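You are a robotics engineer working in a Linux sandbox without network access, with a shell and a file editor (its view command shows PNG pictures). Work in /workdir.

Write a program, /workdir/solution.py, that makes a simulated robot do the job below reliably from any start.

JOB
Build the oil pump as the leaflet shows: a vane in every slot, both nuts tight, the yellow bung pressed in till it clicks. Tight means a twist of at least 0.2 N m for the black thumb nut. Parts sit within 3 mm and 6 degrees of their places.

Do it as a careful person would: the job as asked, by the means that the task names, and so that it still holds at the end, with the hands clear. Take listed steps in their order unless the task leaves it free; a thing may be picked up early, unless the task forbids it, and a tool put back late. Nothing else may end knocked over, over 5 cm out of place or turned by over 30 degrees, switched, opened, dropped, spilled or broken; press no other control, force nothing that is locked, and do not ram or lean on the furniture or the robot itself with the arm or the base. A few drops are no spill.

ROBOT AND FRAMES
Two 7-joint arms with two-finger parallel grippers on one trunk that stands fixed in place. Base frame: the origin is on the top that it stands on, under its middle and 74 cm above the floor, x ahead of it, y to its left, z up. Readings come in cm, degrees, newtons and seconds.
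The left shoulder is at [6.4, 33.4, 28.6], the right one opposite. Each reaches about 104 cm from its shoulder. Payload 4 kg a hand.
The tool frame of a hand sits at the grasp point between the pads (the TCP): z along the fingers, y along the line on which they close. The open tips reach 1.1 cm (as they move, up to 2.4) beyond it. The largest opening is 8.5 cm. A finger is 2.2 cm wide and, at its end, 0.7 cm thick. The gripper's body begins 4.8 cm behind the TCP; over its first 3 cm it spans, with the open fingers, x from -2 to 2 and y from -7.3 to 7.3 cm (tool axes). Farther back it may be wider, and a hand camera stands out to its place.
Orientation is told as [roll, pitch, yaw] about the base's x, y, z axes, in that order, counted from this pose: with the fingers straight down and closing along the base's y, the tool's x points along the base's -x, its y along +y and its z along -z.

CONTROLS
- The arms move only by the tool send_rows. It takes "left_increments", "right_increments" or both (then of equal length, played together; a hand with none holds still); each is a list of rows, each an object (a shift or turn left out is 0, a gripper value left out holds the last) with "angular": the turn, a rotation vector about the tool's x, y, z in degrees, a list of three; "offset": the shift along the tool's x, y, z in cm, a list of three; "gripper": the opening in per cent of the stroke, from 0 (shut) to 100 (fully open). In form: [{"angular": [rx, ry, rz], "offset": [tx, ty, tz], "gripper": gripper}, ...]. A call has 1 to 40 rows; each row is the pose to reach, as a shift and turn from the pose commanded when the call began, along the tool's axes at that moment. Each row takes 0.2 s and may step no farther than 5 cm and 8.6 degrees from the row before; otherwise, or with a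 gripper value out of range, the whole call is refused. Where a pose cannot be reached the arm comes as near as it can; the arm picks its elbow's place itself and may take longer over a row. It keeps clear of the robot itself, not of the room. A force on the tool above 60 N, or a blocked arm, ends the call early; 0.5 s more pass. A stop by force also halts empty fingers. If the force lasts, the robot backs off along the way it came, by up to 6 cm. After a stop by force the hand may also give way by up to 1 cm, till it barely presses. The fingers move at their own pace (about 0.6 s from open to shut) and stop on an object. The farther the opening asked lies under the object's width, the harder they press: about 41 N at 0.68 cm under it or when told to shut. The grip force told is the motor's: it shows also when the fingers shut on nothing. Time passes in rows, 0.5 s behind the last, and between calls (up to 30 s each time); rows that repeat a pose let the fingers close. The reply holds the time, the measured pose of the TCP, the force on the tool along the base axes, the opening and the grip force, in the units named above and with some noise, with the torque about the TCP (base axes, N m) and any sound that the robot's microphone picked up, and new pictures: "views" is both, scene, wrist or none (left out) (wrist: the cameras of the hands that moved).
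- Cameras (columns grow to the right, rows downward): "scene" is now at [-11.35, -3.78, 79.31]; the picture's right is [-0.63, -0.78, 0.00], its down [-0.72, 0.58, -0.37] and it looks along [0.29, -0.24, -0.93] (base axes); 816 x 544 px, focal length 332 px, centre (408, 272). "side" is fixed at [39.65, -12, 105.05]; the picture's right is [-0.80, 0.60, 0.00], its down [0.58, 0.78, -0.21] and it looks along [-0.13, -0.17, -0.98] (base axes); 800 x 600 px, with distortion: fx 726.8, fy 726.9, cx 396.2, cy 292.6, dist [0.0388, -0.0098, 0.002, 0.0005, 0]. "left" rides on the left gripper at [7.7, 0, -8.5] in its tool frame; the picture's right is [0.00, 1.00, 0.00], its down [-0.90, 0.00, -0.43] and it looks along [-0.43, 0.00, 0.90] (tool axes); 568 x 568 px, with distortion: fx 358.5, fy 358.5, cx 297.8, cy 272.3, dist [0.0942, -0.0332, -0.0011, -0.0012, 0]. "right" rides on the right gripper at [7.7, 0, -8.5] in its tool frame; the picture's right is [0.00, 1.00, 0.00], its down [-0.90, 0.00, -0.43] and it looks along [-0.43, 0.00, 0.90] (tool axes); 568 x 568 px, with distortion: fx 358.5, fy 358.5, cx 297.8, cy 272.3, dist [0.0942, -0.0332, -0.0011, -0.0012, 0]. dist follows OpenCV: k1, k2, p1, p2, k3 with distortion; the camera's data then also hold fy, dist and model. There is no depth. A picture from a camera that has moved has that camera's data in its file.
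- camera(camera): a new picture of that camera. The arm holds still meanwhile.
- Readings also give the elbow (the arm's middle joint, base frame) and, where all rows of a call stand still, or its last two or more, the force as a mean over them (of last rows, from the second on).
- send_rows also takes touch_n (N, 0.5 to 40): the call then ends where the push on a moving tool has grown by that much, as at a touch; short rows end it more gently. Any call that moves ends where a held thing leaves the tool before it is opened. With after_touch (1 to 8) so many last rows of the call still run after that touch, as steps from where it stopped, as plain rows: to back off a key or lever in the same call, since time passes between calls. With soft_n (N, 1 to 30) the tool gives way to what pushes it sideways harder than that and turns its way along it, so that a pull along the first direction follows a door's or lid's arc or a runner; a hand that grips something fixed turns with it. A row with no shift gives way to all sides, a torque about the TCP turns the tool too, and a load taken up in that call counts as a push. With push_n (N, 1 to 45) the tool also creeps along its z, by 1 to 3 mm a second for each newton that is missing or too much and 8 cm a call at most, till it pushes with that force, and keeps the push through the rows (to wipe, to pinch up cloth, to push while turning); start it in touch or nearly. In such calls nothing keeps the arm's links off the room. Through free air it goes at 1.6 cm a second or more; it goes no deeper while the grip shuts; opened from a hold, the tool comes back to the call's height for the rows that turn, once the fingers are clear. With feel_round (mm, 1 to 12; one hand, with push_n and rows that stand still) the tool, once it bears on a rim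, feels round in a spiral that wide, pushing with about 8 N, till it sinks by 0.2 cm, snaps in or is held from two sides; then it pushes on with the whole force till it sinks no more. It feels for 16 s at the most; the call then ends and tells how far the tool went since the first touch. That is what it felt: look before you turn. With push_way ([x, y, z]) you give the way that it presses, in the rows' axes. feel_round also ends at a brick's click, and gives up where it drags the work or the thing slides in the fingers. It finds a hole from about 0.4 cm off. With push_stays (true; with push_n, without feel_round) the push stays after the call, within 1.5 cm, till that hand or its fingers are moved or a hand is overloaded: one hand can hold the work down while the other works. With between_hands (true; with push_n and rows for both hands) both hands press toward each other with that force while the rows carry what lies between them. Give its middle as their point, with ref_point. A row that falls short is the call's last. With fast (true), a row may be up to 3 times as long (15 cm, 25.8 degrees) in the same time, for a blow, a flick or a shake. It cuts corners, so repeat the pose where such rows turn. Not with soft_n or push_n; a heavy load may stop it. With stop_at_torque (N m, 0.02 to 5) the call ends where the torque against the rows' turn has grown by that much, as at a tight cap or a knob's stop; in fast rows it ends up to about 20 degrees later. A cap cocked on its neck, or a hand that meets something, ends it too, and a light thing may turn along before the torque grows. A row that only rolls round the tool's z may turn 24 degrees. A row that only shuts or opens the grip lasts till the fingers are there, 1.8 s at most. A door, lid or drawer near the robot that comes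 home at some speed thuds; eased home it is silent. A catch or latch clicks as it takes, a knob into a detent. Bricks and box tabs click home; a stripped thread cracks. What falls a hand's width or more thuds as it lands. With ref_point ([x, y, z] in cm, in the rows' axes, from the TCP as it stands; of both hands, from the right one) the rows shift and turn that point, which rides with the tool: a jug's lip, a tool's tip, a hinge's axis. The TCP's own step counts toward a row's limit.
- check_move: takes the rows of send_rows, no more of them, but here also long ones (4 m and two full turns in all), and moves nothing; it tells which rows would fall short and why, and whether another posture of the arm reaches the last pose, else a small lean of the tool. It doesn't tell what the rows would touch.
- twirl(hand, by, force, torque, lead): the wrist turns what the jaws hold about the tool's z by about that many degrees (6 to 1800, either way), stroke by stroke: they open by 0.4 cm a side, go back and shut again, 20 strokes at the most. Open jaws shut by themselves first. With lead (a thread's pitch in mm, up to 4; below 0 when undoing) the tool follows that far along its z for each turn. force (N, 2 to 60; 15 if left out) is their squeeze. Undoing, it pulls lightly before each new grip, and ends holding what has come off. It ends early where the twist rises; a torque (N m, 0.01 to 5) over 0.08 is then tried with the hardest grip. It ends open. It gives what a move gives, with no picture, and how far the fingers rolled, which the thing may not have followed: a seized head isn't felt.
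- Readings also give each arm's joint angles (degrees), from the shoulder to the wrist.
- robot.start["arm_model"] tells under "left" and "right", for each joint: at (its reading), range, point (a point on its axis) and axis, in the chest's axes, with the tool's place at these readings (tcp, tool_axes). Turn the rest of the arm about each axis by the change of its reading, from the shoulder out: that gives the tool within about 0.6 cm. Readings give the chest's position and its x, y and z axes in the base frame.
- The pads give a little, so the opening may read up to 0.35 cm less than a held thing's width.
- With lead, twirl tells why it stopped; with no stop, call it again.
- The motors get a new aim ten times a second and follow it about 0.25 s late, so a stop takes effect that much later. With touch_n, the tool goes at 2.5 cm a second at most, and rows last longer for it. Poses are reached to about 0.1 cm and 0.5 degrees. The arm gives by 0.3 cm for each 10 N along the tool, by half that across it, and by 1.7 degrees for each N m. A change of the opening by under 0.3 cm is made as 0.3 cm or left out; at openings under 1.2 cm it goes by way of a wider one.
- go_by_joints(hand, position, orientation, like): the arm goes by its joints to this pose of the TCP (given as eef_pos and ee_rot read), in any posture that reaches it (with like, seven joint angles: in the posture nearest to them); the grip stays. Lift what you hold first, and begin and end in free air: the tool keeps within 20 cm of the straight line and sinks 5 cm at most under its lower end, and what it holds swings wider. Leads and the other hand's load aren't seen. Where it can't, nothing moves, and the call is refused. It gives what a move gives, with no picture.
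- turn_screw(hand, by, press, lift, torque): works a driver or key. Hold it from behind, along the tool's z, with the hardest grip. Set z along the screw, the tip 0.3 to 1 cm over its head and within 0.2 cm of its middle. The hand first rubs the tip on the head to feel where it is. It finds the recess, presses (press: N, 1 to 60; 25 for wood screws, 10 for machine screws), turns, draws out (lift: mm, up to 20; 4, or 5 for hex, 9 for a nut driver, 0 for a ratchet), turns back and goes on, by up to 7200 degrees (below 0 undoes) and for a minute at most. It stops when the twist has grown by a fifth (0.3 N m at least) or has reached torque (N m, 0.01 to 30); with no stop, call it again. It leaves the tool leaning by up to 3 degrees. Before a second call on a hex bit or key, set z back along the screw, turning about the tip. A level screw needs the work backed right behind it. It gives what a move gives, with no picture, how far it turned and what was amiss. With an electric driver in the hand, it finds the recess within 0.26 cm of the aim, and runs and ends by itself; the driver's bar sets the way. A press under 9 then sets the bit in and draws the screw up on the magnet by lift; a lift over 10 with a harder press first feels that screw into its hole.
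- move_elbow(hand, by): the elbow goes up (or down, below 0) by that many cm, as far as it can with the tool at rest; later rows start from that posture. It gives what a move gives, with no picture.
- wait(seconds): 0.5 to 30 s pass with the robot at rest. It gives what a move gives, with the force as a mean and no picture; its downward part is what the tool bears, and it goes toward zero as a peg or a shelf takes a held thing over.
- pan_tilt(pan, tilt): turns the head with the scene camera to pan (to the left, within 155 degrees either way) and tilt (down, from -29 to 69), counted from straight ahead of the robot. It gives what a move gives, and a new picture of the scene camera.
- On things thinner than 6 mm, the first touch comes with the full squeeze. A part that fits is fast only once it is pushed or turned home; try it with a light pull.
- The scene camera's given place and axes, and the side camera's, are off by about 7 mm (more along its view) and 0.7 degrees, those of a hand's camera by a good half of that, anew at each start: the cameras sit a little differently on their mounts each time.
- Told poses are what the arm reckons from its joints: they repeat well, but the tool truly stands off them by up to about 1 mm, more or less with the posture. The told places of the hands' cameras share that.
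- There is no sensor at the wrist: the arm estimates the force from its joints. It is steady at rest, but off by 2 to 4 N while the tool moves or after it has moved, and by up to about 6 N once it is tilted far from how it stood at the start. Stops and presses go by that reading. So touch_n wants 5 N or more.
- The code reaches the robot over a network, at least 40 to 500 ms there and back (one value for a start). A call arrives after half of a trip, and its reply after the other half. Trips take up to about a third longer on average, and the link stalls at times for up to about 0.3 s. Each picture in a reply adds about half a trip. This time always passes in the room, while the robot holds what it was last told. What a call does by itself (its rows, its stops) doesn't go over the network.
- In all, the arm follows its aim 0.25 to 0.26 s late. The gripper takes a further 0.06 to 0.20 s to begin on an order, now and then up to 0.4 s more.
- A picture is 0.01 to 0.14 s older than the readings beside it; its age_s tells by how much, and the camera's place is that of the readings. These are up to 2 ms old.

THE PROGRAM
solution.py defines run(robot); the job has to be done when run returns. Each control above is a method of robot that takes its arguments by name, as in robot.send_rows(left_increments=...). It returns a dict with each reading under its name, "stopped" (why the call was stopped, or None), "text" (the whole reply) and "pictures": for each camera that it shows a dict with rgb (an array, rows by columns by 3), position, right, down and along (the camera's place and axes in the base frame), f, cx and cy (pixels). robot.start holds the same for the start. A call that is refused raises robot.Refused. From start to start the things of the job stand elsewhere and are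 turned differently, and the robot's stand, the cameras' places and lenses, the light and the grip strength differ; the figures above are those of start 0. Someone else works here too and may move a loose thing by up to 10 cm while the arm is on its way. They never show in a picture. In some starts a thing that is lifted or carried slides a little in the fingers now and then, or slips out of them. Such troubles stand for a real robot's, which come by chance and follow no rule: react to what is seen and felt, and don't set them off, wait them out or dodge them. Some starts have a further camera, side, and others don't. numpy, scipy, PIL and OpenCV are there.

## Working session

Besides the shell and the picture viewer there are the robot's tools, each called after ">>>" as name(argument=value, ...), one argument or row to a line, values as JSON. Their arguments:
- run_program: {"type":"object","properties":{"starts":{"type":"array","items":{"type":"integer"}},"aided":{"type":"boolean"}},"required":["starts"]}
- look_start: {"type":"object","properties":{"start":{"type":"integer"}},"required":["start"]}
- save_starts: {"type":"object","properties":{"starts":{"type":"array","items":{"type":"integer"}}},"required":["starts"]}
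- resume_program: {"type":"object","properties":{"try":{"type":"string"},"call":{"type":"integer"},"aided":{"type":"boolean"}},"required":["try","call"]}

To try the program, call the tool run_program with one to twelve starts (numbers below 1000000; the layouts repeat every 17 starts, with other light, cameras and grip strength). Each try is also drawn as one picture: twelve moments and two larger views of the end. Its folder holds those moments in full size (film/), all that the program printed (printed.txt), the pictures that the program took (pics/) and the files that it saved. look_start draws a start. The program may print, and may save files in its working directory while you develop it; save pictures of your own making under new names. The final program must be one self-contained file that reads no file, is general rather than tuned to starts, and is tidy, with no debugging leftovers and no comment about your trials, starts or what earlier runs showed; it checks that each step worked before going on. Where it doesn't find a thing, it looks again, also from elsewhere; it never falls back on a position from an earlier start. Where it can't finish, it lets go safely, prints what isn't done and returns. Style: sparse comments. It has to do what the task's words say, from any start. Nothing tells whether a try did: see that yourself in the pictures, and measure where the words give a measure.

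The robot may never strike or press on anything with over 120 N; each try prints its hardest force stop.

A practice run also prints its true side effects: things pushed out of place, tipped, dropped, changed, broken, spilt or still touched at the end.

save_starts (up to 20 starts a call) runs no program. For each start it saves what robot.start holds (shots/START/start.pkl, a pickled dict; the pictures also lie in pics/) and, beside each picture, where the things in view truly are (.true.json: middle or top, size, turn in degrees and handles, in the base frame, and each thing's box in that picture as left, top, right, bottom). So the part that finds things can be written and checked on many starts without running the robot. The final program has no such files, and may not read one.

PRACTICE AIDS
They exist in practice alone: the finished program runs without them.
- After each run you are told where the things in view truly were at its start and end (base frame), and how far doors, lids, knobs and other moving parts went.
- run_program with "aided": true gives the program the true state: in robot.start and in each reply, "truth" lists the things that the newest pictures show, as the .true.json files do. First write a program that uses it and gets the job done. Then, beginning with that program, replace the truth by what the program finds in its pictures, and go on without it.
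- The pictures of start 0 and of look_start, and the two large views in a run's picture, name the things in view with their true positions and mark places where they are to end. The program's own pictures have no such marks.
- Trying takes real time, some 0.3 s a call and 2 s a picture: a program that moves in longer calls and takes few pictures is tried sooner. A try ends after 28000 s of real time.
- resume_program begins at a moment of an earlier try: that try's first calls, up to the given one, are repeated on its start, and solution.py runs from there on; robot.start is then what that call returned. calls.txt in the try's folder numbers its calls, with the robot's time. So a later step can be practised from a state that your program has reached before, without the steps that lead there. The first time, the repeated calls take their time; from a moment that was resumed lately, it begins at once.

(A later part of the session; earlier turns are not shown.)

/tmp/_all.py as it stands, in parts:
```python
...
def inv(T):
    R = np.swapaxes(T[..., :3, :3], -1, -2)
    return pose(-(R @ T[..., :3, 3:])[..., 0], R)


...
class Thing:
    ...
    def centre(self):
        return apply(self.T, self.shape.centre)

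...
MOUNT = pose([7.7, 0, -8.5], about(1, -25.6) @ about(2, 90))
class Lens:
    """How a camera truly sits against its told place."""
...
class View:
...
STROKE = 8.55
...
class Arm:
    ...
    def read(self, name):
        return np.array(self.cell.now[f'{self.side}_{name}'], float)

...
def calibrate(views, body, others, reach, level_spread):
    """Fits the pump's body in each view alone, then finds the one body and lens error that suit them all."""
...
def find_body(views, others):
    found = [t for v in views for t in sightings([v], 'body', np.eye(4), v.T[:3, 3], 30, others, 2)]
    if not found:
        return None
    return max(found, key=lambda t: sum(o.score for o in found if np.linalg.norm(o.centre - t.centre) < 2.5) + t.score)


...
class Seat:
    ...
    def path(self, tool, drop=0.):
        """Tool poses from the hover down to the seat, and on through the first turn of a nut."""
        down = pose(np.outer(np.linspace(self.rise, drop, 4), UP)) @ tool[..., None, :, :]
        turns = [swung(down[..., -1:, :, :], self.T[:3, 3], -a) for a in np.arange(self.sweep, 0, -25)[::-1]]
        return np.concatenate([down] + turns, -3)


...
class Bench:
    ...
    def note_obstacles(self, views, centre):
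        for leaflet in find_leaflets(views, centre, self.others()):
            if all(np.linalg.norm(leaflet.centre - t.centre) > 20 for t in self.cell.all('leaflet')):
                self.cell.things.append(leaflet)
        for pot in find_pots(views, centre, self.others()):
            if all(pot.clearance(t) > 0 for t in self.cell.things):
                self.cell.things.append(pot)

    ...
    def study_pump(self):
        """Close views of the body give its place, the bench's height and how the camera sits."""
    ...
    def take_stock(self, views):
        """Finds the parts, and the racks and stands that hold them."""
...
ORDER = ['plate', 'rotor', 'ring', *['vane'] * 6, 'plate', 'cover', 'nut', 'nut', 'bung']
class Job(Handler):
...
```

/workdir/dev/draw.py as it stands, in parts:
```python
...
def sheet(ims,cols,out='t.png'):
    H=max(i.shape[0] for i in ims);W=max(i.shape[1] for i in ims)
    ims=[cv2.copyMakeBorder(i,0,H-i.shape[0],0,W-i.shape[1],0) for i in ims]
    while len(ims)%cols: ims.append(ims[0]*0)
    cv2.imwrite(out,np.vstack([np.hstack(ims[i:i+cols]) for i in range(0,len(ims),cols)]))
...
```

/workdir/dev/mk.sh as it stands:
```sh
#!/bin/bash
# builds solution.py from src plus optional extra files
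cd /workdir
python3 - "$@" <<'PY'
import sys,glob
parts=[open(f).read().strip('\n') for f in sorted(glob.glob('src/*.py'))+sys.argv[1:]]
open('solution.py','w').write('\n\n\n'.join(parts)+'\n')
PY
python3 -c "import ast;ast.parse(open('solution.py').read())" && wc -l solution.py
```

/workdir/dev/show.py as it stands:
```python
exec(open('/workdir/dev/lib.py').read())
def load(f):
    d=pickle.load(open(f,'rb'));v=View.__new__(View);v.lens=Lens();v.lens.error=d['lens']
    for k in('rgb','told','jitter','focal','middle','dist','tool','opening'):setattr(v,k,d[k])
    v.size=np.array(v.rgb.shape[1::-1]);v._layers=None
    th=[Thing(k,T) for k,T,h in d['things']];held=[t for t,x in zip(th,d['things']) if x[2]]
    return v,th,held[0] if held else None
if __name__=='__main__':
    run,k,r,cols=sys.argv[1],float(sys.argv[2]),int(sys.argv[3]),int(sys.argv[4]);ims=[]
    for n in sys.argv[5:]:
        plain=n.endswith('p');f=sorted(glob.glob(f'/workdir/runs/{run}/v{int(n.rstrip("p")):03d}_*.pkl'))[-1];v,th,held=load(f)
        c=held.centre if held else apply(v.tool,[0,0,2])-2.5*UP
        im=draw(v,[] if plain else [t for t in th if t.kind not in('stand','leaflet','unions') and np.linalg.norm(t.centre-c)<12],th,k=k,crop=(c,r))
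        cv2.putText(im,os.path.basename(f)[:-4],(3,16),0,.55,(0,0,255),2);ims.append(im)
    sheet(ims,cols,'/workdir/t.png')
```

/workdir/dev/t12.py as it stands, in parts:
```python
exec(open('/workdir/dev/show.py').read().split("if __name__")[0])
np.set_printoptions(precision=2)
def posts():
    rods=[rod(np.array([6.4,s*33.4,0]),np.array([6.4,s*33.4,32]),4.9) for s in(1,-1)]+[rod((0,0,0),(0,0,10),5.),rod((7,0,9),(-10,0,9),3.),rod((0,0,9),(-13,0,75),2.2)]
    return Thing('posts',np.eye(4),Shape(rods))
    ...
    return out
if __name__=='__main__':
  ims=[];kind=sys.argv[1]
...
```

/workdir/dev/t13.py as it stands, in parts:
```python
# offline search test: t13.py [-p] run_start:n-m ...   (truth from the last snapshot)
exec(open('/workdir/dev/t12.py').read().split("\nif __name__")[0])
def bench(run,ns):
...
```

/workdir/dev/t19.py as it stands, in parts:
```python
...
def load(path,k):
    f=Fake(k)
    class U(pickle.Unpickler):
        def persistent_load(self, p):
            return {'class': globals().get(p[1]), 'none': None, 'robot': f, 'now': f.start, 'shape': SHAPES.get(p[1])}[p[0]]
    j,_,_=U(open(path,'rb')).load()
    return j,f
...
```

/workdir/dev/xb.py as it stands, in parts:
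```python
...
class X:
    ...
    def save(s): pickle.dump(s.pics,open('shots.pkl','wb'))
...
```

>>> resume_program(
  try="054_start136",
  call=573,
)

```text
start 136: the program ran to its end; ended at 1380 s after 32 calls; force stops 0; side effects: none; picture: runs/055_start136/film.png
truly, at the start (base frame, cm): port plate middle [20.0, -62.5, 2.2], turned 90.0 degrees; port plate middle [11.0, -62.5, 2.2], turned 90.0 degrees; pump rotor middle [9.7, -47.2, 1.2], turned -123.0 degrees; cam ring middle [27.0, -44.1, 1.2], turned -123.0 degrees; pump vane middle [18.5, -15.2, 1.8], turned -180.0 degrees; pump vane middle [18.5, -11.0, 1.8], turned -180.0 degrees; pump vane middle [18.5, -6.8, 1.8], turned -180.0 degrees; pump vane middle [11.0, -15.2, 1.8], turned -180.0 degrees; pump vane middle [11.0, -11.0, 1.8], turned -180.0 degrees; pump vane middle [11.0, -6.8, 1.8], turned -180.0 degrees; pump cover middle [27.4, -23.8, 0.9], turned -55.0 degrees; black thumb nut middle [15.6, -23.2, 0.8], turned -143.0 degrees; black thumb nut middle [30.3, -34.8, 0.8], turned -137.0 degrees; priming bung middle [-4.9, -6.4, 1.0], turned -147.0 degrees
truly, at the end (base frame, cm): port plate middle [16.6, -36.0, 6.1], turned 90.0 degrees; port plate middle [16.5, -36.0, 3.1], turned 90.0 degrees; pump rotor middle [16.5, -36.0, 4.6], turned -90.0 degrees; cam ring middle [16.5, -36.0, 4.6], turned 90.0 degrees; pump vane middle [17.8, -36.7, 4.6], turned 150.0 degrees; pump vane middle [17.8, -35.2, 4.6], turned -150.0 degrees; pump vane middle [15.2, -35.2, 4.6], turned 149.0 degrees; pump vane middle [15.2, -36.8, 4.6], turned -148.0 degrees; pump vane middle [16.5, -37.5, 4.6], turned 90.0 degrees; pump vane middle [16.5, -34.5, 4.6], turned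 88.0 degrees; pump cover middle [16.5, -36.0, 7.2], turned -90.0 degrees; black thumb nut middle [16.5, -40.0, 8.3], turned 35.0 degrees; black thumb nut middle [16.5, -32.0, 8.3], turned 73.0 degrees; priming bung middle [16.5, -36.0, 8.2], turned 177.0 degrees; pump leaflet middle [-13.0, -35.2, 13.3], turned 94.0 degrees
truly, parts that move: spares box inner wall turns from 90 (shut) to 0 (open) degrees: 0 at the start, 0 to 0 on the way, 0 at the end; spares box right side turns from 90 (shut) to 0 (open) degrees: 0 at the start, 0 to 0 on the way, 0 at the end; spares box wall top turns from 90 (shut) to 0 (open) degrees: -0 at the start, -0 to -0 on the way, -0 at the end; spares box left front ear turns from 90 (shut) to 0 (open) degrees: -0 at the start, -0 to -0 on the way, -0 at the end
```

```bash
cd /workdir && tail -12 runs/054_start151/log.txt | cut -c1-220; python3 - <<'E'
from PIL import Image
im=Image.open('runs/054_start151/film.png');print(im.size)
im.crop((0,600,1280,1000)).save('t.png')
E
dev/mk.sh; awk 'length>130' solution.py | wc -l; python3 -m pyflakes solution.py 2>&1 | head; grep -n "#" solution.py; grep -n "open(\|pickle\|print(" solution.py
```

```text
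[491 1286] == checkpoint 491 bung
[491 1286] plan bung final cost 3.9 lean 25 drop 0.00 open 3.40 cpu 0
[494 1296]   confirm 73 bung True 0.62 [-0.01 -0.14 -0.01 -0.    0.    0.  ]
[499 1305]   held bung 1.95 45.0 [-0.04  0.   -0.01  0.    0.1   0.  ]
[504 1315]   hold 74 0.63 [ 0.01  0.03 -0.09  0.11 -0.11  0.04] 
[504 1315]    register [ 0.    0.01 -0.01  0.02 -0.05  0.01]
[505 1316]    settle [-0.04 -0.05  0.58] [-0.04  0.04  0.  ] [ 0.18 -0.17  0.24]
[506 1319]   lower 0.35 [ 2.9 -1.  10.4]
[507 1322]    call send_rows stopped:  ['heard: snap'] F [ 3.2  0.5 24.3] M [-0.02 -0.05 -0.02]
[511 1327]    register [-0.01 -0.   -0.02 -0.02 -0.02  0.02]
[511 1327]   sight 75 bung True 0.78 [ 0.   -0.01 -0.08  0.03 -0.    0.  ] z 7.32
[512 1336] end cpu 46 fitted 14
(1280, 1000)
2607 solution.py
0
python3.13: No module named pyflakes
1390:                calm.T = shifted(calm.T, -height * UP)  # far from the pump, the views tell heights less well
2512:        print("A nut is down and the hardest grip slips on it, but its twist couldn't be measured.")
2605:        print(f"Not done: {', '.join(ORDER[len(job.fitted):])} ({trouble}).")
```

View /workdir/t.png

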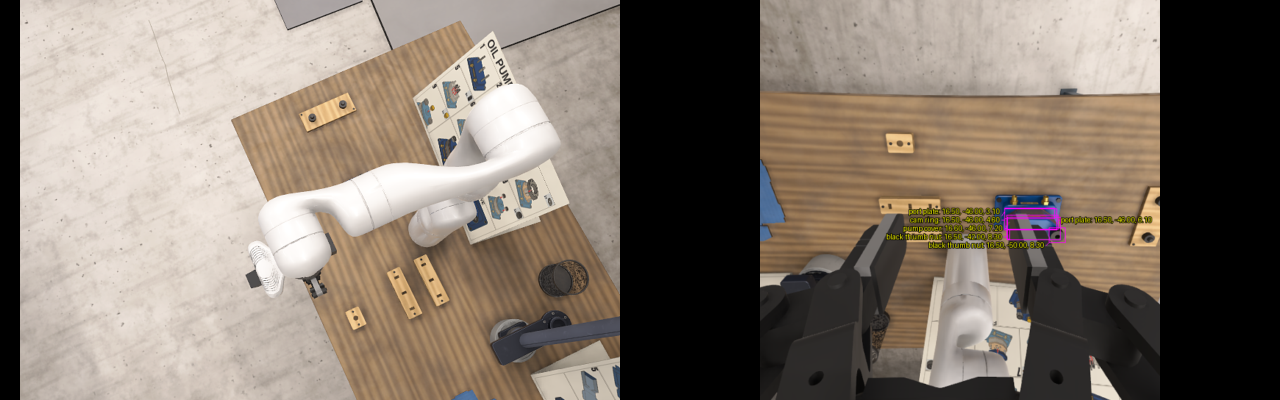

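>>> run_program(
  starts=[200,201,202,203,204,205],
)

```text
start 200: the program ran to its end; ended at 1656 s after 726 calls; force stops 0; side effects: none; picture: runs/056_start200/film.png
truly, at the start (base frame, cm): port plate middle [15.0, 77.5, 2.2], turned -90.0 degrees; port plate middle [24.0, 77.5, 2.2], turned -90.0 degrees; pump rotor middle [10.6, 44.1, 1.2], turned -89.0 degrees; cam ring middle [26.5, 62.9, 1.2], turned -4.0 degrees; pump vane middle [16.5, 30.2, 1.8], turned 0.0 degrees; pump vane middle [16.5, 26.0, 1.8], turned 0.0 degrees; pump vane middle [16.5, 21.8, 1.8], turned 0.0 degrees; pump vane middle [24.0, 30.2, 1.8], turned 0.0 degrees; pump vane middle [24.0, 26.0, 1.8], turned 0.0 degrees; pump vane middle [24.0, 21.8, 1.8], turned 0.0 degrees; pump cover middle [11.9, 63.6, 0.9], turned -140.0 degrees; black thumb nut middle [-2.8, 46.2, 0.8], turned 59.0 degrees; black thumb nut middle [11.8, 25.4, 0.8], turned 84.0 degrees; priming bung middle [25.5, 10.3, 1.0], turned 16.0 degrees; pump leaflet middle [46.2, 52.8, 13.3], turned -82.0 degrees; pen pot middle [52.0, 13.0, 4.9], turned -90.0 degrees
truly, at the end (base frame, cm): port plate middle [18.5, 51.0, 3.1], turned 90.0 degrees; port plate middle [18.5, 51.0, 6.1], turned 90.0 degrees; pump rotor middle [18.5, 51.0, 4.6], turned -30.0 degrees; cam ring middle [18.5, 51.0, 4.6], turned 90.0 degrees; pump vane middle [19.8, 50.2, 4.6], turned -30.0 degrees; pump vane middle [18.5, 52.6, 4.6], turned 90.0 degrees; pump vane middle [17.1, 50.2, 4.6], turned 30.0 degrees; pump cover middle [18.5, 51.0, 7.3], turned -90.0 degrees; black thumb nut middle [18.5, 55.0, 8.3], turned 145.0 degrees; black thumb nut middle [7.7, 31.6, 0.8], turned 68.0 degrees;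 priming bung middle [25.5, 10.3, 1.0], turned 16.0 degrees; box leaflet middle [44.9, -25.0, 13.3], turned -90.0 degrees; pump leaflet middle [46.2, 52.8, 13.3], turned -82.0 degrees; spares box left back ear middle [23.9, -28.2, 0.2], turned to 0.0 degrees (shut 90.0, open 0.0); spares box left lid wing middle [22.9, -37.9, 0.2], turned to 0.0 degrees (shut 90.0, open 0.0); pen pot middle [52.0, 13.0, 4.9], turned -90.0 degrees
truly, parts that move: spares box left back ear turns from 90 (shut) to 0 (open) degrees: 0 at the start, 0 to 0 on the way, 0 at the end; spares box inner wall turns from 90 (shut) to 0 (open) degrees: 0 at the start, 0 to 0 on the way, 0 at the end; spares box right front ear turns from 90 (shut) to 0 (open) degrees: -0 at the start, -0 to -0 on the way, -0 at the end; spares box wall top turns from 90 (shut) to 0 (open) degrees: -0 at the start, -0 to -0 on the way, -0 at the end; spares box left lid wing turns from 90 (shut) to 0 (open) degrees: 0 at the start, 0 to 0 on the way, 0 at the end
Not done: nut, bung (no nut is to be seen).

start 201: the program ran to its end; ended at 1180 s after 496 calls; force stops 0; side effects: none; picture: runs/056_start201/film.png
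truly, at the start (base frame, cm): port plate middle [20.0, -62.5, 2.2], turned 90.0 degrees; port plate middle [11.0, -62.5, 2.2], turned 90.0 degrees; pump rotor middle [29.3, -56.0, 1.2], turned -79.0 degrees; cam ring middle [24.4, -37.5, 1.2], turned 127.0 degrees; pump vane middle [18.5, -15.2, 1.8], turned -180.0 degrees; pump vane middle [18.5, -11.0, 1.8], turned -180.0 degrees; pump vane middle [18.5, -6.8, 1.8], turned -180.0 degrees; pump vane middle [11.0, -15.2, 1.8], turned -180.0 degrees; pump vane middle [11.0, -11.0, 1.8], turned -180.0 degrees; pump vane middle [11.0, -6.8, 1.8], turned -180.0 degrees; pump cover middle [9.9, -45.6, 0.9], turned 136.0 degrees; black thumb nut middle [35.3, -40.5, 0.8], turned 76.0 degrees; black thumb nut middle [35.3, -26.8, 0.8], turned -150.0 degrees; priming bung middle [15.6, -22.4, 1.0], turned 67.0 degrees
truly, at the end (base frame, cm): port plate middle [16.5, -36.0, 6.1], turned 90.0 degrees; port plate middle [16.5, -36.0, 3.1], turned 90.0 degrees; pump rotor middle [16.5, -36.0, 4.6], turned 151.0 degrees; cam ring middle [16.5, -36.0, 4.6], turned 90.0 degrees; pump vane middle [17.9, -36.8, 4.6], turned 150.0 degrees; pump vane middle [17.8, -35.2, 4.6], turned -150.0 degrees; pump vane middle [15.2, -35.3, 4.6], turned 151.0 degrees; pump vane middle [15.2, -36.8, 4.6], turned -151.0 degrees; pump vane middle [16.6, -37.7, 4.6], turned 89.0 degrees; pump vane middle [16.5, -34.5, 4.6], turned 92.0 degrees; pump cover middle [16.5, -36.0, 7.2], turned 90.0 degrees; black thumb nut middle [16.5, -32.0, 8.3], turned -90.0 degrees; black thumb nut middle [16.5, -40.0, 8.3], turned -43.0 degrees; priming bung middle [16.5, -36.0, 8.2], turned 14.0 degrees; spares box right front ear middle [30.9, 23.2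, 0.2], turned to -0.0 degrees (shut 90.0, open 0.0); spares box front wall middle [21.0, 23.4, 0.2], turned to -0.0 degrees (shut 90.0, open 0.0)
truly, parts that move: spares box right front ear turns from 90 (shut) to 0 (open) degrees: -0 at the start, -0 to -0 on the way, -0 at the end; spares box front wall turns from 90 (shut) to 0 (open) degrees: -0 at the start, -0 to -0 on the way, -0 at the end; spares box inner wall turns from 90 (shut) to 0 (open) degrees: 0 at the start, 0 to 0 on the way, 0 at the end; spares box wall top turns from 90 (shut) to 0 (open) degrees: -0 at the start, -0 to -0 on the way, -0 at the end

start 202: the program ran to its end; ended at 1473 s after 592 calls; force stops 0; side effects: none; picture: runs/056_start202/film.png
truly, at the start (base frame, cm): port plate middle [20.0, -72.5, 2.2], turned 90.0 degrees; port plate middle [11.0, -72.5, 2.2], turned 90.0 degrees; pump rotor middle [8.5, -57.4, 1.2], turned -98.0 degrees; cam ring middle [29.2, -61.9, 1.2], turned 98.0 degrees; pump vane middle [18.5, -25.2, 1.8], turned -180.0 degrees; pump vane middle [18.5, -21.0, 1.8], turned -180.0 degrees; pump vane middle [18.5, -16.8, 1.8], turned -180.0 degrees; pump vane middle [11.0, -25.2, 1.8], turned -180.0 degrees; pump vane middle [11.0, -21.0, 1.8], turned -180.0 degrees; pump vane middle [11.0, -16.8, 1.8], turned -180.0 degrees; pump cover middle [33.1, -43.5, 0.9], turned -128.0 degrees; black thumb nut middle [15.2, -30.2, 0.8], turned -113.0 degrees; black thumb nut middle [36.1, -28.6, 0.8], turned -178.0 degrees; priming bung middle [23.2, -10.3, 1.0], turned -74.0 degrees; spares box right front ear middle [30.9, 13.2, 0.2], turned to -0.0 degrees (shut 90.0, open 0.0)
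truly, at the end (base frame, cm): port plate middle [16.5, -46.0, 6.1], turned -90.0 degrees; port plate middle [16.5, -46.0, 3.1], turned 90.0 degrees; pump rotor middle [16.5, -46.0, 4.6], turned -31.0 degrees; cam ring middle [16.5, -46.0, 4.6], turned 90.0 degrees; pump vane middle [16.5, -47.7, 4.6], turned 89.0 degrees; pump vane middle [16.5, -44.5, 4.6], turned 90.0 degrees; pump vane middle [17.8, -46.8, 4.6], turned 150.0 degrees; pump vane middle [15.2, -45.2, 4.6], turned -32.0 degrees; pump vane middle [17.8, -45.2, 4.6], turned -151.0 degrees; pump vane middle [15.1, -46.8, 4.6], turned -151.0 degrees; pump cover middle [16.6, -46.0, 7.2], turned 90.0 degrees; black thumb nut middle [16.5, -50.0, 8.3], turned -180.0 degrees; black thumb nut middle [16.5, -42.0, 8.3], turned 95.0 degrees; priming bung middle [16.5, -46.0, 8.2], turned -176.0 degrees; spares box right side middle [30.9, 23.3, 0.2], turned to 0.0 degrees (shut 90.0, open 0.0); spares box middle [21.0, 23.3, 0.2], turned 0.0 degrees
truly, parts that move: spares box right front ear turns from 90 (shut) to 0 (open) degrees: -0 at the start, -0 to -0 on the way, -0 at the end; spares box right side turns from 90 (shut) to 0 (open) degrees: 0 at the start, 0 to 0 on the way, 0 at the end; spares box inner wall turns from 90 (shut) to 0 (open) degrees: 0 at the start, 0 to 0 on the way, 0 at the end; spares box wall top turns from 90 (shut) to 0 (open) degrees: -0 at the start, -0 to -0 on the way, -0 at the end; spares box left front ear turns from 90 (shut) to 0 (open) degrees: -0 at the start, -0 to -0 on the way, -0 at the end; spares box right back ear turns from 90 (shut) to 0 (open) degrees: 0 at the start, 0 to 0 on the way, 0 at the end

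start 203: the program ran to its end; ended at 1707 s after 802 calls; force stops 0; side effects: none; picture: runs/056_start203/film.png
truly, at the start (base frame, cm): port plate middle [20.0, -62.5, 2.2], turned 90.0 degrees; port plate middle [11.0, -62.5, 2.2], turned 90.0 degrees; pump rotor middle [25.6, -27.9, 1.2], turned -8.0 degrees; cam ring middle [22.6, -48.0, 1.2], turned -62.0 degrees; pump vane middle [18.5, -15.2, 1.8], turned -180.0 degrees; pump vane middle [18.5, -11.0, 1.8], turned -180.0 degrees; pump vane middle [18.5, -6.8, 1.8], turned -180.0 degrees; pump vane middle [11.0, -15.2, 1.8], turned -180.0 degrees; pump vane middle [11.0, -11.0, 1.8], turned -180.0 degrees; pump vane middle [11.0, -6.8, 1.8], turned -180.0 degrees; pump cover middle [5.3, -16.6, 0.9], turned 98.0 degrees; black thumb nut middle [10.0, -25.6, 0.8], turned 63.0 degrees; black thumb nut middle [24.1, -4.1, 0.8], turned -158.0 degrees; priming bung middle [27.4, -14.1, 1.0], turned -64.0 degrees
truly, at the end (base frame, cm): port plate middle [16.5, -36.0, 3.1], turned 90.0 degrees; port plate middle [16.5, -36.0, 6.1], turned 90.0 degrees; pump rotor middle [16.5, -36.0, 4.6], turned -149.0 degrees; cam ring middle [16.5, -36.0, 4.6], turned -90.0 degrees; pump vane middle [17.9, -36.8, 4.6], turned 150.0 degrees; pump vane middle [17.9, -35.2, 4.6], turned -150.0 degrees; pump vane middle [15.2, -35.2, 4.6], turned 150.0 degrees; pump vane middle [16.5, -37.6, 4.6], turned 91.0 degrees; pump vane middle [15.2, -36.8, 4.6], turned -150.0 degrees; pump vane middle [16.5, -34.5, 4.6], turned 91.0 degrees; pump cover middle [16.5, -36.0, 7.2], turned -90.0 degrees; black thumb nut middle [16.5, -32.0, 8.3], turned -111.0 degrees; black thumb nut middle [16.5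, -40.0, 8.3], turned 58.0 degrees; priming bung middle [28.1, -15.5, 1.0], turned 117.0 degrees; spares box right front ear middle [30.9, 23.2, 0.2], turned to -0.0 degrees (shut 90.0, open 0.0); spares box front wall middle [21.0, 23.4, 0.2], turned to -0.0 degrees (shut 90.0, open 0.0)
truly, parts that move: spares box right front ear turns from 90 (shut) to 0 (open) degrees: -0 at the start, -0 to -0 on the way, -0 at the end; spares box front wall turns from 90 (shut) to 0 (open) degrees: -0 at the start, -0 to -0 on the way, -0 at the end; spares box inner wall turns from 90 (shut) to 0 (open) degrees: 0 at the start, 0 to 0 on the way, 0 at the end; spares box wall top turns from 90 (shut) to 0 (open) degrees: -0 at the start, -0 to -0 on the way, -0 at the end; spares box right side turns from 90 (shut) to 0 (open) degrees: 0 at the start, 0 to 0 on the way, 0 at the end
Not done: bung (no bung is to be seen).

start 204: the program ran to its end; ended at 1248 s after 551 calls; force stops 0; side effects: none; picture: runs/056_start204/film.png
truly, at the start (base frame, cm): port plate middle [20.0, -62.5, 2.2], turned 90.0 degrees; port plate middle [11.0, -62.5, 2.2], turned 90.0 degrees; pump rotor middle [9.7, -47.2, 1.2], turned -123.0 degrees; cam ring middle [27.0, -44.1, 1.2], turned -123.0 degrees; pump vane middle [18.5, -15.2, 1.8], turned -180.0 degrees; pump vane middle [18.5, -11.0, 1.8], turned -180.0 degrees; pump vane middle [18.5, -6.8, 1.8], turned -180.0 degrees; pump vane middle [11.0, -15.2, 1.8], turned -180.0 degrees; pump vane middle [11.0, -11.0, 1.8], turned -180.0 degrees; pump vane middle [11.0, -6.8, 1.8], turned -180.0 degrees; pump cover middle [27.4, -23.8, 0.9], turned -55.0 degrees; black thumb nut middle [15.6, -23.2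, 0.8], turned -143.0 degrees; black thumb nut middle [30.3, -34.8, 0.8], turned -137.0 degrees; priming bung middle [-4.9, -6.4, 1.0], turned -147.0 degrees
truly, at the end (base frame, cm): port plate middle [16.5, -36.0, 3.1], turned 90.0 degrees; port plate middle [16.5, -36.0, 6.1], turned 90.0 degrees; pump rotor middle [16.5, -36.0, 4.6], turned -91.0 degrees; cam ring middle [16.5, -36.0, 4.6], turned 90.0 degrees; pump vane middle [17.9, -36.8, 4.6], turned 150.0 degrees; pump vane middle [17.8, -35.3, 4.6], turned -150.0 degrees; pump vane middle [15.2, -35.2, 4.6], turned 150.0 degrees; pump vane middle [15.1, -36.7, 4.6], turned -151.0 degrees; pump vane middle [16.5, -37.7, 4.6], turned 89.0 degrees; pump vane middle [16.6, -34.5, 4.6], turned 89.0 degrees; pump cover middle [16.5, -36.0, 7.2], turned -90.0 degrees; black thumb nut middle [16.5, -40.0, 8.3], turned 40.0 degrees; black thumb nut middle [16.5, -32.0, 8.3], turned 175.0 degrees; priming bung middle [16.5, -36.0, 8.2], turned -151.0 degrees; spares box right side middle [30.9, 33.3, 0.2], turned to 0.0 degrees (shut 90.0, open 0.0); spares box right front ear middle [30.9, 23.2, 0.2], turned to -0.0 degrees (shut 90.0, open 0.0)
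truly, parts that move: spares box right side turns from 90 (shut) to 0 (open) degrees: 0 at the start, 0 to 0 on the way, 0 at the end; spares box right front ear turns from 90 (shut) to 0 (open) degrees: -0 at the start, -0 to -0 on the way, -0 at the end; spares box inner wall turns from 90 (shut) to 0 (open) degrees: 0 at the start, 0 to 0 on the way, 0 at the end; spares box wall top turns from 90 (shut) to 0 (open) degrees: -0 at the start, -0 to -0 on the way, -0 at the end; spares box left front ear turns from 90 (shut) to 0 (open) degrees: -0 at the start, -0 to -0 on the way, -0 at the end; spares box right back ear turns from 90 (shut) to 0 (open) degrees: 0 at the start, 0 to 0 on the way, 0 at the end; spares box right lid wing turns from 90 (shut) to 0 (open) degrees: 0 at the start, 0 to 0 on the way, 0 at the end; spares box lid flap turns from 90 (shut) to 0 (open) degrees: 0 at the start, 0 to 0 on the way, 0 at the end

start 205: the program ran to its end; ended at 1291 s after 537 calls; force stops 0; side effects: none; picture: runs/056_start205/film.png
truly, at the start (base frame, cm): port plate middle [20.0, -72.5, 2.2], turned 90.0 degrees; port plate middle [11.0, -72.5, 2.2], turned 90.0 degrees; pump rotor middle [31.6, -69.3, 1.2], turned 157.0 degrees; cam ring middle [25.7, -58.5, 1.2], turned -54.0 degrees; pump vane middle [18.5, -25.2, 1.8], turned -180.0 degrees; pump vane middle [18.5, -21.0, 1.8], turned -180.0 degrees; pump vane middle [18.5, -16.8, 1.8], turned -180.0 degrees; pump vane middle [11.0, -25.2, 1.8], turned -180.0 degrees; pump vane middle [11.0, -21.0, 1.8], turned -180.0 degrees; pump vane middle [11.0, -16.8, 1.8], turned -180.0 degrees; pump cover middle [8.6, -45.1, 0.9], turned -57.0 degrees; black thumb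 nut middle [22.5, -31.6, 0.8], turned -63.0 degrees; black thumb nut middle [36.7, -51.2, 0.8], turned 13.0 degrees; priming bung middle [35.6, -38.4, 1.0], turned -159.0 degrees
truly, at the end (base frame, cm): port plate middle [16.5, -46.0, 6.1], turned -90.0 degrees; port plate middle [16.5, -46.0, 3.1], turned 90.0 degrees; pump rotor middle [16.5, -46.0, 4.6], turned -150.0 degrees; cam ring middle [16.5, -46.0, 4.6], turned -90.0 degrees; pump vane middle [17.9, -45.2, 4.6], turned -151.0 degrees; pump vane middle [16.5, -44.5, 4.6], turned 89.0 degrees; pump vane middle [16.5, -47.5, 4.6], turned 91.0 degrees; pump vane middle [17.8, -46.8, 4.6], turned 150.0 degrees; pump vane middle [15.1, -45.2, 4.6], turned 151.0 degrees; pump vane middle [15.2, -46.8, 4.6], turned -152.0 degrees; pump cover middle [16.5, -46.0, 7.2], turned -90.0 degrees; black thumb nut middle [16.5, -50.0, 8.3], turned -166.0 degrees; black thumb nut middle [16.5, -42.0, 8.3], turned -35.0 degrees; priming bung middle [16.5, -46.0, 8.2], turned 27.0 degrees; spares box right back ear middle [30.9, 33.2, 0.2], turned to 0.0 degrees (shut 90.0, open 0.0); spares box right side middle [30.9, 23.3, 0.2], turned to 0.0 degrees (shut 90.0, open 0.0)
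truly, parts that move: spares box right back ear turns from 90 (shut) to 0 (open) degrees: 0 at the start, 0 to 0 on the way, 0 at the end; spares box right side turns from 90 (shut) to 0 (open) degrees: 0 at the start, 0 to 0 on the way, 0 at the end; spares box inner wall turns from 90 (shut) to 0 (open) degrees: 0 at the start, 0 to 0 on the way, 0 at the end; spares box wall top turns from 90 (shut) to 0 (open) degrees: -0 at the start, -0 to -0 on the way, -0 at the end; spares box left front ear turns from 90 (shut) to 0 (open) degrees: -0 at the start, -0 to -0 on the way, -0 at the end; spares box right front ear turns from 90 (shut) to 0 (open) degrees: -0 at the start, -0 to -0 on the way, -0 at the end
```

```bash
cd /workdir; ls runs/056_start203 runs/056_start203/pics | head -30 | tr '\n' ' '; ls runs/056_start203/pics | wc -l; ls runs/056_start203/pics | tail -4; awk '{printf "%s:%s:%s ", $1,int($2),substr($4,1,3)}' runs/056_start203/calls.txt | cut -d' ' -f 480-640; cat runs/056_start203/pics/*.json | head -c 700
```

```text
runs/056_start203: calls.txt film film.png pics printed.txt solution.py  runs/056_start203/pics: 000_left.json 000_left.png 000_right.json 000_right.png 000_scene.json 000_scene.png 000_side.json 000_side.png 007_right.json 007_right.png 009_right.json 009_right.png 011_right.json 011_right.png 014_right.json 014_right.png 016_right.json 016_right.png 018_right.json 018_right.png 023_right.json 346
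859_right.json
859_right.png
862_right.json
862_right.png
480:1141:sen 481:1143:sen 482:1144:sen 483:1146:go_ 484:1156:go_ 485:1157:sen 486:1157:cam 487:1159:sen 488:1160:sen 489:1161:sen 490:1162:sen 491:1163:sen 492:1164:sen 493:1165:sen 494:1166:sen 495:1166:sen 496:1167:sen 497:1168:sen 498:1169:sen 499:1170:sen 500:1171:sen 501:1172:sen 502:1173:sen 503:1174:sen 504:1175:sen 505:1176:sen 506:1177:sen 507:1179:sen 508:1180:sen 509:1183:sen 510:1184:go_ 511:1184:cam 512:1186:sen 513:1187:sen 514:1187:cam 515:1192:sen 516:1197:sen 517:1201:sen 518:1206:sen 519:1211:sen 520:1214:sen 521:1216:sen 522:1216:cam 523:1218:sen 524:1220:sen 525:1225:sen 526:1229:sen 527:1234:sen 528:1239:sen 529:1240:sen 530:1241:cam 531:1243:sen 532:1253:go_ 533:1254:go_ 534:1255:sen 535:1255:cam 536:1257:sen 537:1258:sen 538:1259:sen 539:1260:sen 540:1261:sen 541:1262:sen 542:1263:sen 543:1264:sen 544:1265:sen 545:1266:sen 546:1267:sen 547:1268:sen 548:1269:sen 549:1270:sen 550:1271:sen 551:1272:sen 552:1273:sen 553:1275:sen 554:1277:sen 555:1278:sen 556:1287:go_ 557:1287:cam 558:1288:sen 559:1289:sen 560:1291:sen 561:1293:sen 562:1294:sen 563:1295:sen 564:1296:sen 565:1298:go_ 566:1298:cam 567:1302:go_ 568:1302:cam 569:1310:go_ 570:1310:cam 571:1312:sen 572:1313:go_ 573:1313:cam 574:1317:go_ 575:1317:cam 576:1320:go_ 577:1320:cam 578:1322:sen 579:1325:go_ 580:1329:go_ 581:1332:go_ 582:1332:cam 583:1334:go_ 584:1335:go_ 585:1337:go_ 586:1337:cam 587:1338:go_ 588:1338:cam 589:1340:go_ 590:1341:cam 591:1343:go_ 592:1343:cam 593:1346:go_ 594:1346:cam 595:1349:go_ 596:1349:cam 597:1352:sen 598:1355:go_ 599:1358:go_ 600:1358:cam 601:1362:go_ 602:1363:cam 603:1367:go_ 604:1367:cam 605:1369:sen 606:1370:go_ 607:1371:cam 608:1375:go_ 609:1375:cam 610:1379:go_ 611:1379:cam 612:1381:sen 613:1382:go_ 614:1383:cam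 615:1386:go_ 616:1387:cam 617:1390:go_ 618:1391:cam 619:1393:sen 620:1396:go_ 621:1396:cam 622:1399:go_ 623:1399:cam 624:1406:go_ 625:1406:cam 626:1408:sen 627:1410:go_ 628:1410:cam 629:1413:go_ 630:1413:cam 631:1417:go_ 632:1417:cam 633:1419:sen 634:1421:go_ 635:1421:cam 636:1423:go_ 637:1423:cam 638:1432:go_ 639:1432:cam 640:1434:sen
{"position": [37.93, -6.05, 46.56], "right": [-0.0024, 1.0, 0.0031], "down": [0.9018, 0.0009, 0.4321], "along": [0.4321, 0.0037, -0.9018], "f": 358.5, "cx": 297.8, "cy": 272.3, "fy": 358.5, "dist": [0.0942, -0.0332, -0.0011, -0.0012, 0], "model": "radial", "age_s": 0.085}{"position": [31.38, -49.04, 37.74], "right": [0.0005, 1.0, 0.0009], "down": [0.9028, -0.0008, 0.4302], "along": [0.4302, 0.0005, -0.9028], "f": 358.5, "cx": 297.8, "cy": 272.3, "fy": 358.5, "dist": [0.0942, -0.0332, -0.0011, -0.0012, 0], "model": "radial", "age_s": 0.093}{"position": [5.13, 26.39, 76.87], "right": [-0.9638, -0.2665, 0.0], "down": [-0.1935, 0.6997, -0.6877], "along": [0.1833, -0.6629, -0.726], "f": 596.1, "c
```

View /workdir/runs/056_start203/film.png

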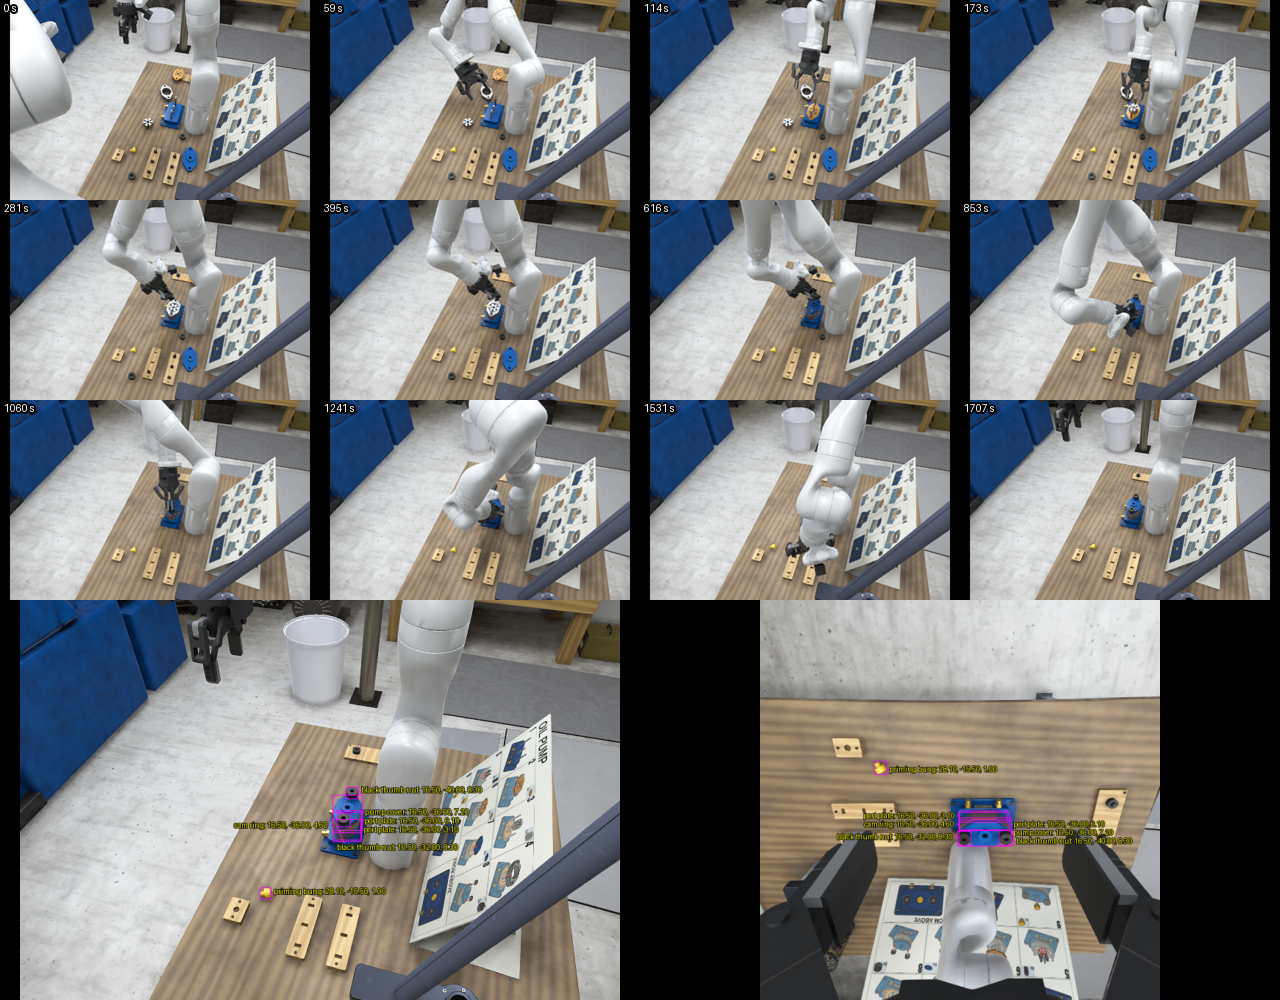

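View /workdir/runs/056_start200/film.png

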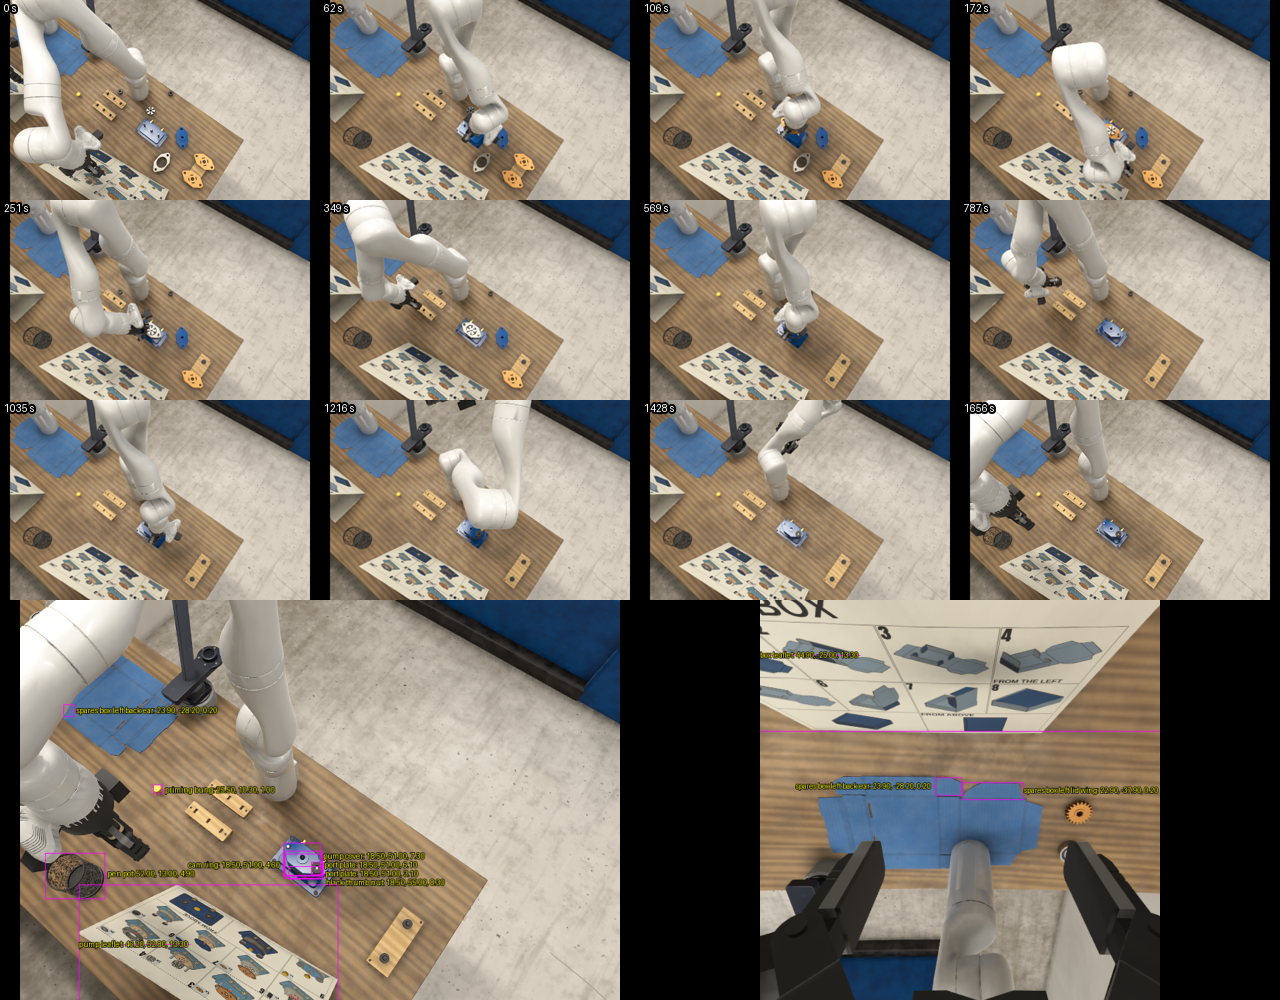

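```bash
cd /workdir && cat > dev/t23.py <<'E'
# rebuilds views and the calibration from a clean run's pictures
import sys,json
exec(open('/workdir/dev/t12.py').read().split("\nif __name__")[0])
def pics(run,side):
    return sorted(f for f in glob.glob(f'/workdir/runs/{run}/pics/*_{side}.png') if not f.endswith(f'000_{side}.png'))
def mkview(f,lens,opening=STROKE):
    d=json.load(open(f[:-3]+'json'));d['rgb']=cv2.imread(f)[...,::-1]
    v=View(d,lens,None,opening);v.tool=v.told@inv(MOUNT);v.n=os.path.basename(f)[:3];return v
def rebuild(run,side,nsweep=7):
    lens=Lens();fs=pics(run,side);views=[mkview(f,lens) for f in fs[:nsweep]]
    j=Job.__new__(Job);j.cell=type('C',(),{})();j.cell.all=lambda k:[t for t in j.cell.things if t.kind==k]
    j.posts=posts();j.ghosts=[];j.fitted=[];j.last_seen={}
    body=find_body(views,[j.posts]);calibrate(views,body,[j.posts],1.6,.05);j.body=body;j.cell.things=[body];j.cell.level=0.
    j.overview=views;j.note_obstacles(views,np.array([6.4,33.4*(1 if side=='left' else -1),0]));j.take_stock(views)
    close=iter([mkview(f,lens) for f in fs[nsweep:nsweep+7]]);j.close_view=lambda *a:next(close);j.study_pump()
    return j,lens,fs
if __name__=='__main__':
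    j,lens,fs=rebuild('056_start203','right')
    print(j.cell.level,lens.error,j.wood,[(t.kind,t.centre.round(1)) for t in j.cell.things])
    j.cell.things=[t for t in j.cell.things if t.kind not in ORDER];j.fitted=[None]*13
    pickle.dump((j.cell.level,lens.error,j.wood),open('/tmp/c.pkl','wb'))
    i=[int(os.path.basename(f)[:3]) for f in fs].index(int(sys.argv[1])) if sys.argv[1:] else len(fs)-100
    ims=[]
    for f in fs[i:i+12]:
        im=cv2.resize(cv2.imread(f),(300,300));cv2.putText(im,os.path.basename(f)[:3],(3,16),0,.6,(0,0,255),2);ims.append(im)
    sheet(ims,4,'/workdir/t.png')
E
grep -c cam runs/056_start203/calls.txt; awk '$1>=557 && /cam/' runs/056_start203/calls.txt | wc -l; n=$(awk '$1>=557 && /cam/' runs/056_start203/calls.txt | wc -l); f=$(ls runs/056_start203/pics/*right.png | tail -$n | head -1); echo $f; b=$(basename $f); time python3 dev/t23.py ${b:0:3}
```

```text
169
94
runs/056_start203/pics/624_right.png
0.4042702751684838 [-0.02  0.15  0.07 -0.18  0.2  -0.12] [142.59 125.66 102.96] [('body', array([ 16.5, -36. ,   4.6])), ('leaflet', array([-11.9, -33.5,  13.7])), ('pot', array([-18.1,   2.1,   5.5])), ('ring', array([ 22.8, -48. ,   1.6])), ('cover', array([  5.2, -16.5,   1.2])), ('rotor', array([ 25.7, -27.8,   1.6])), ('plate', array([ 20.2, -62.5,   2.6])), ('plate', array([ 11.2, -62.6,   2.6])), ('stand', array([ 20.2, -62.5,   1.3])), ('board', array([ 15.7, -62.6,   0.8])), ('stand', array([ 11.2, -62.6,   1.3])), ('rack', array([ 18.4, -10.9,   1.2])), ('rack', array([ 10.9, -10.9,   1.2])), ('vane', array([ 18.4, -15.1,   2.1])), ('vane', array([ 18.4, -10.9,   2.1])), ('vane', array([18.4, -6.7,  2.1])), ('vane', array([ 10.9, -15.1,   2.1])), ('vane', array([ 10.9, -10.9,   2.1])), ('vane', array([10.8, -6.7,  2.1])), ('nut',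 array([23.9, -3.9,  1.1])), ('nut', array([ 10. , -25.6,   1.1])), ('bung', array([ 27.3, -13.9,   1.4])), ('block', array([ 31.9, -10.3,   1.1])), ('unions', array([ 20.6, -36. ,   2.2]))]
real	0m18.396s
user	0m19.033s
sys	0m0.425s
```

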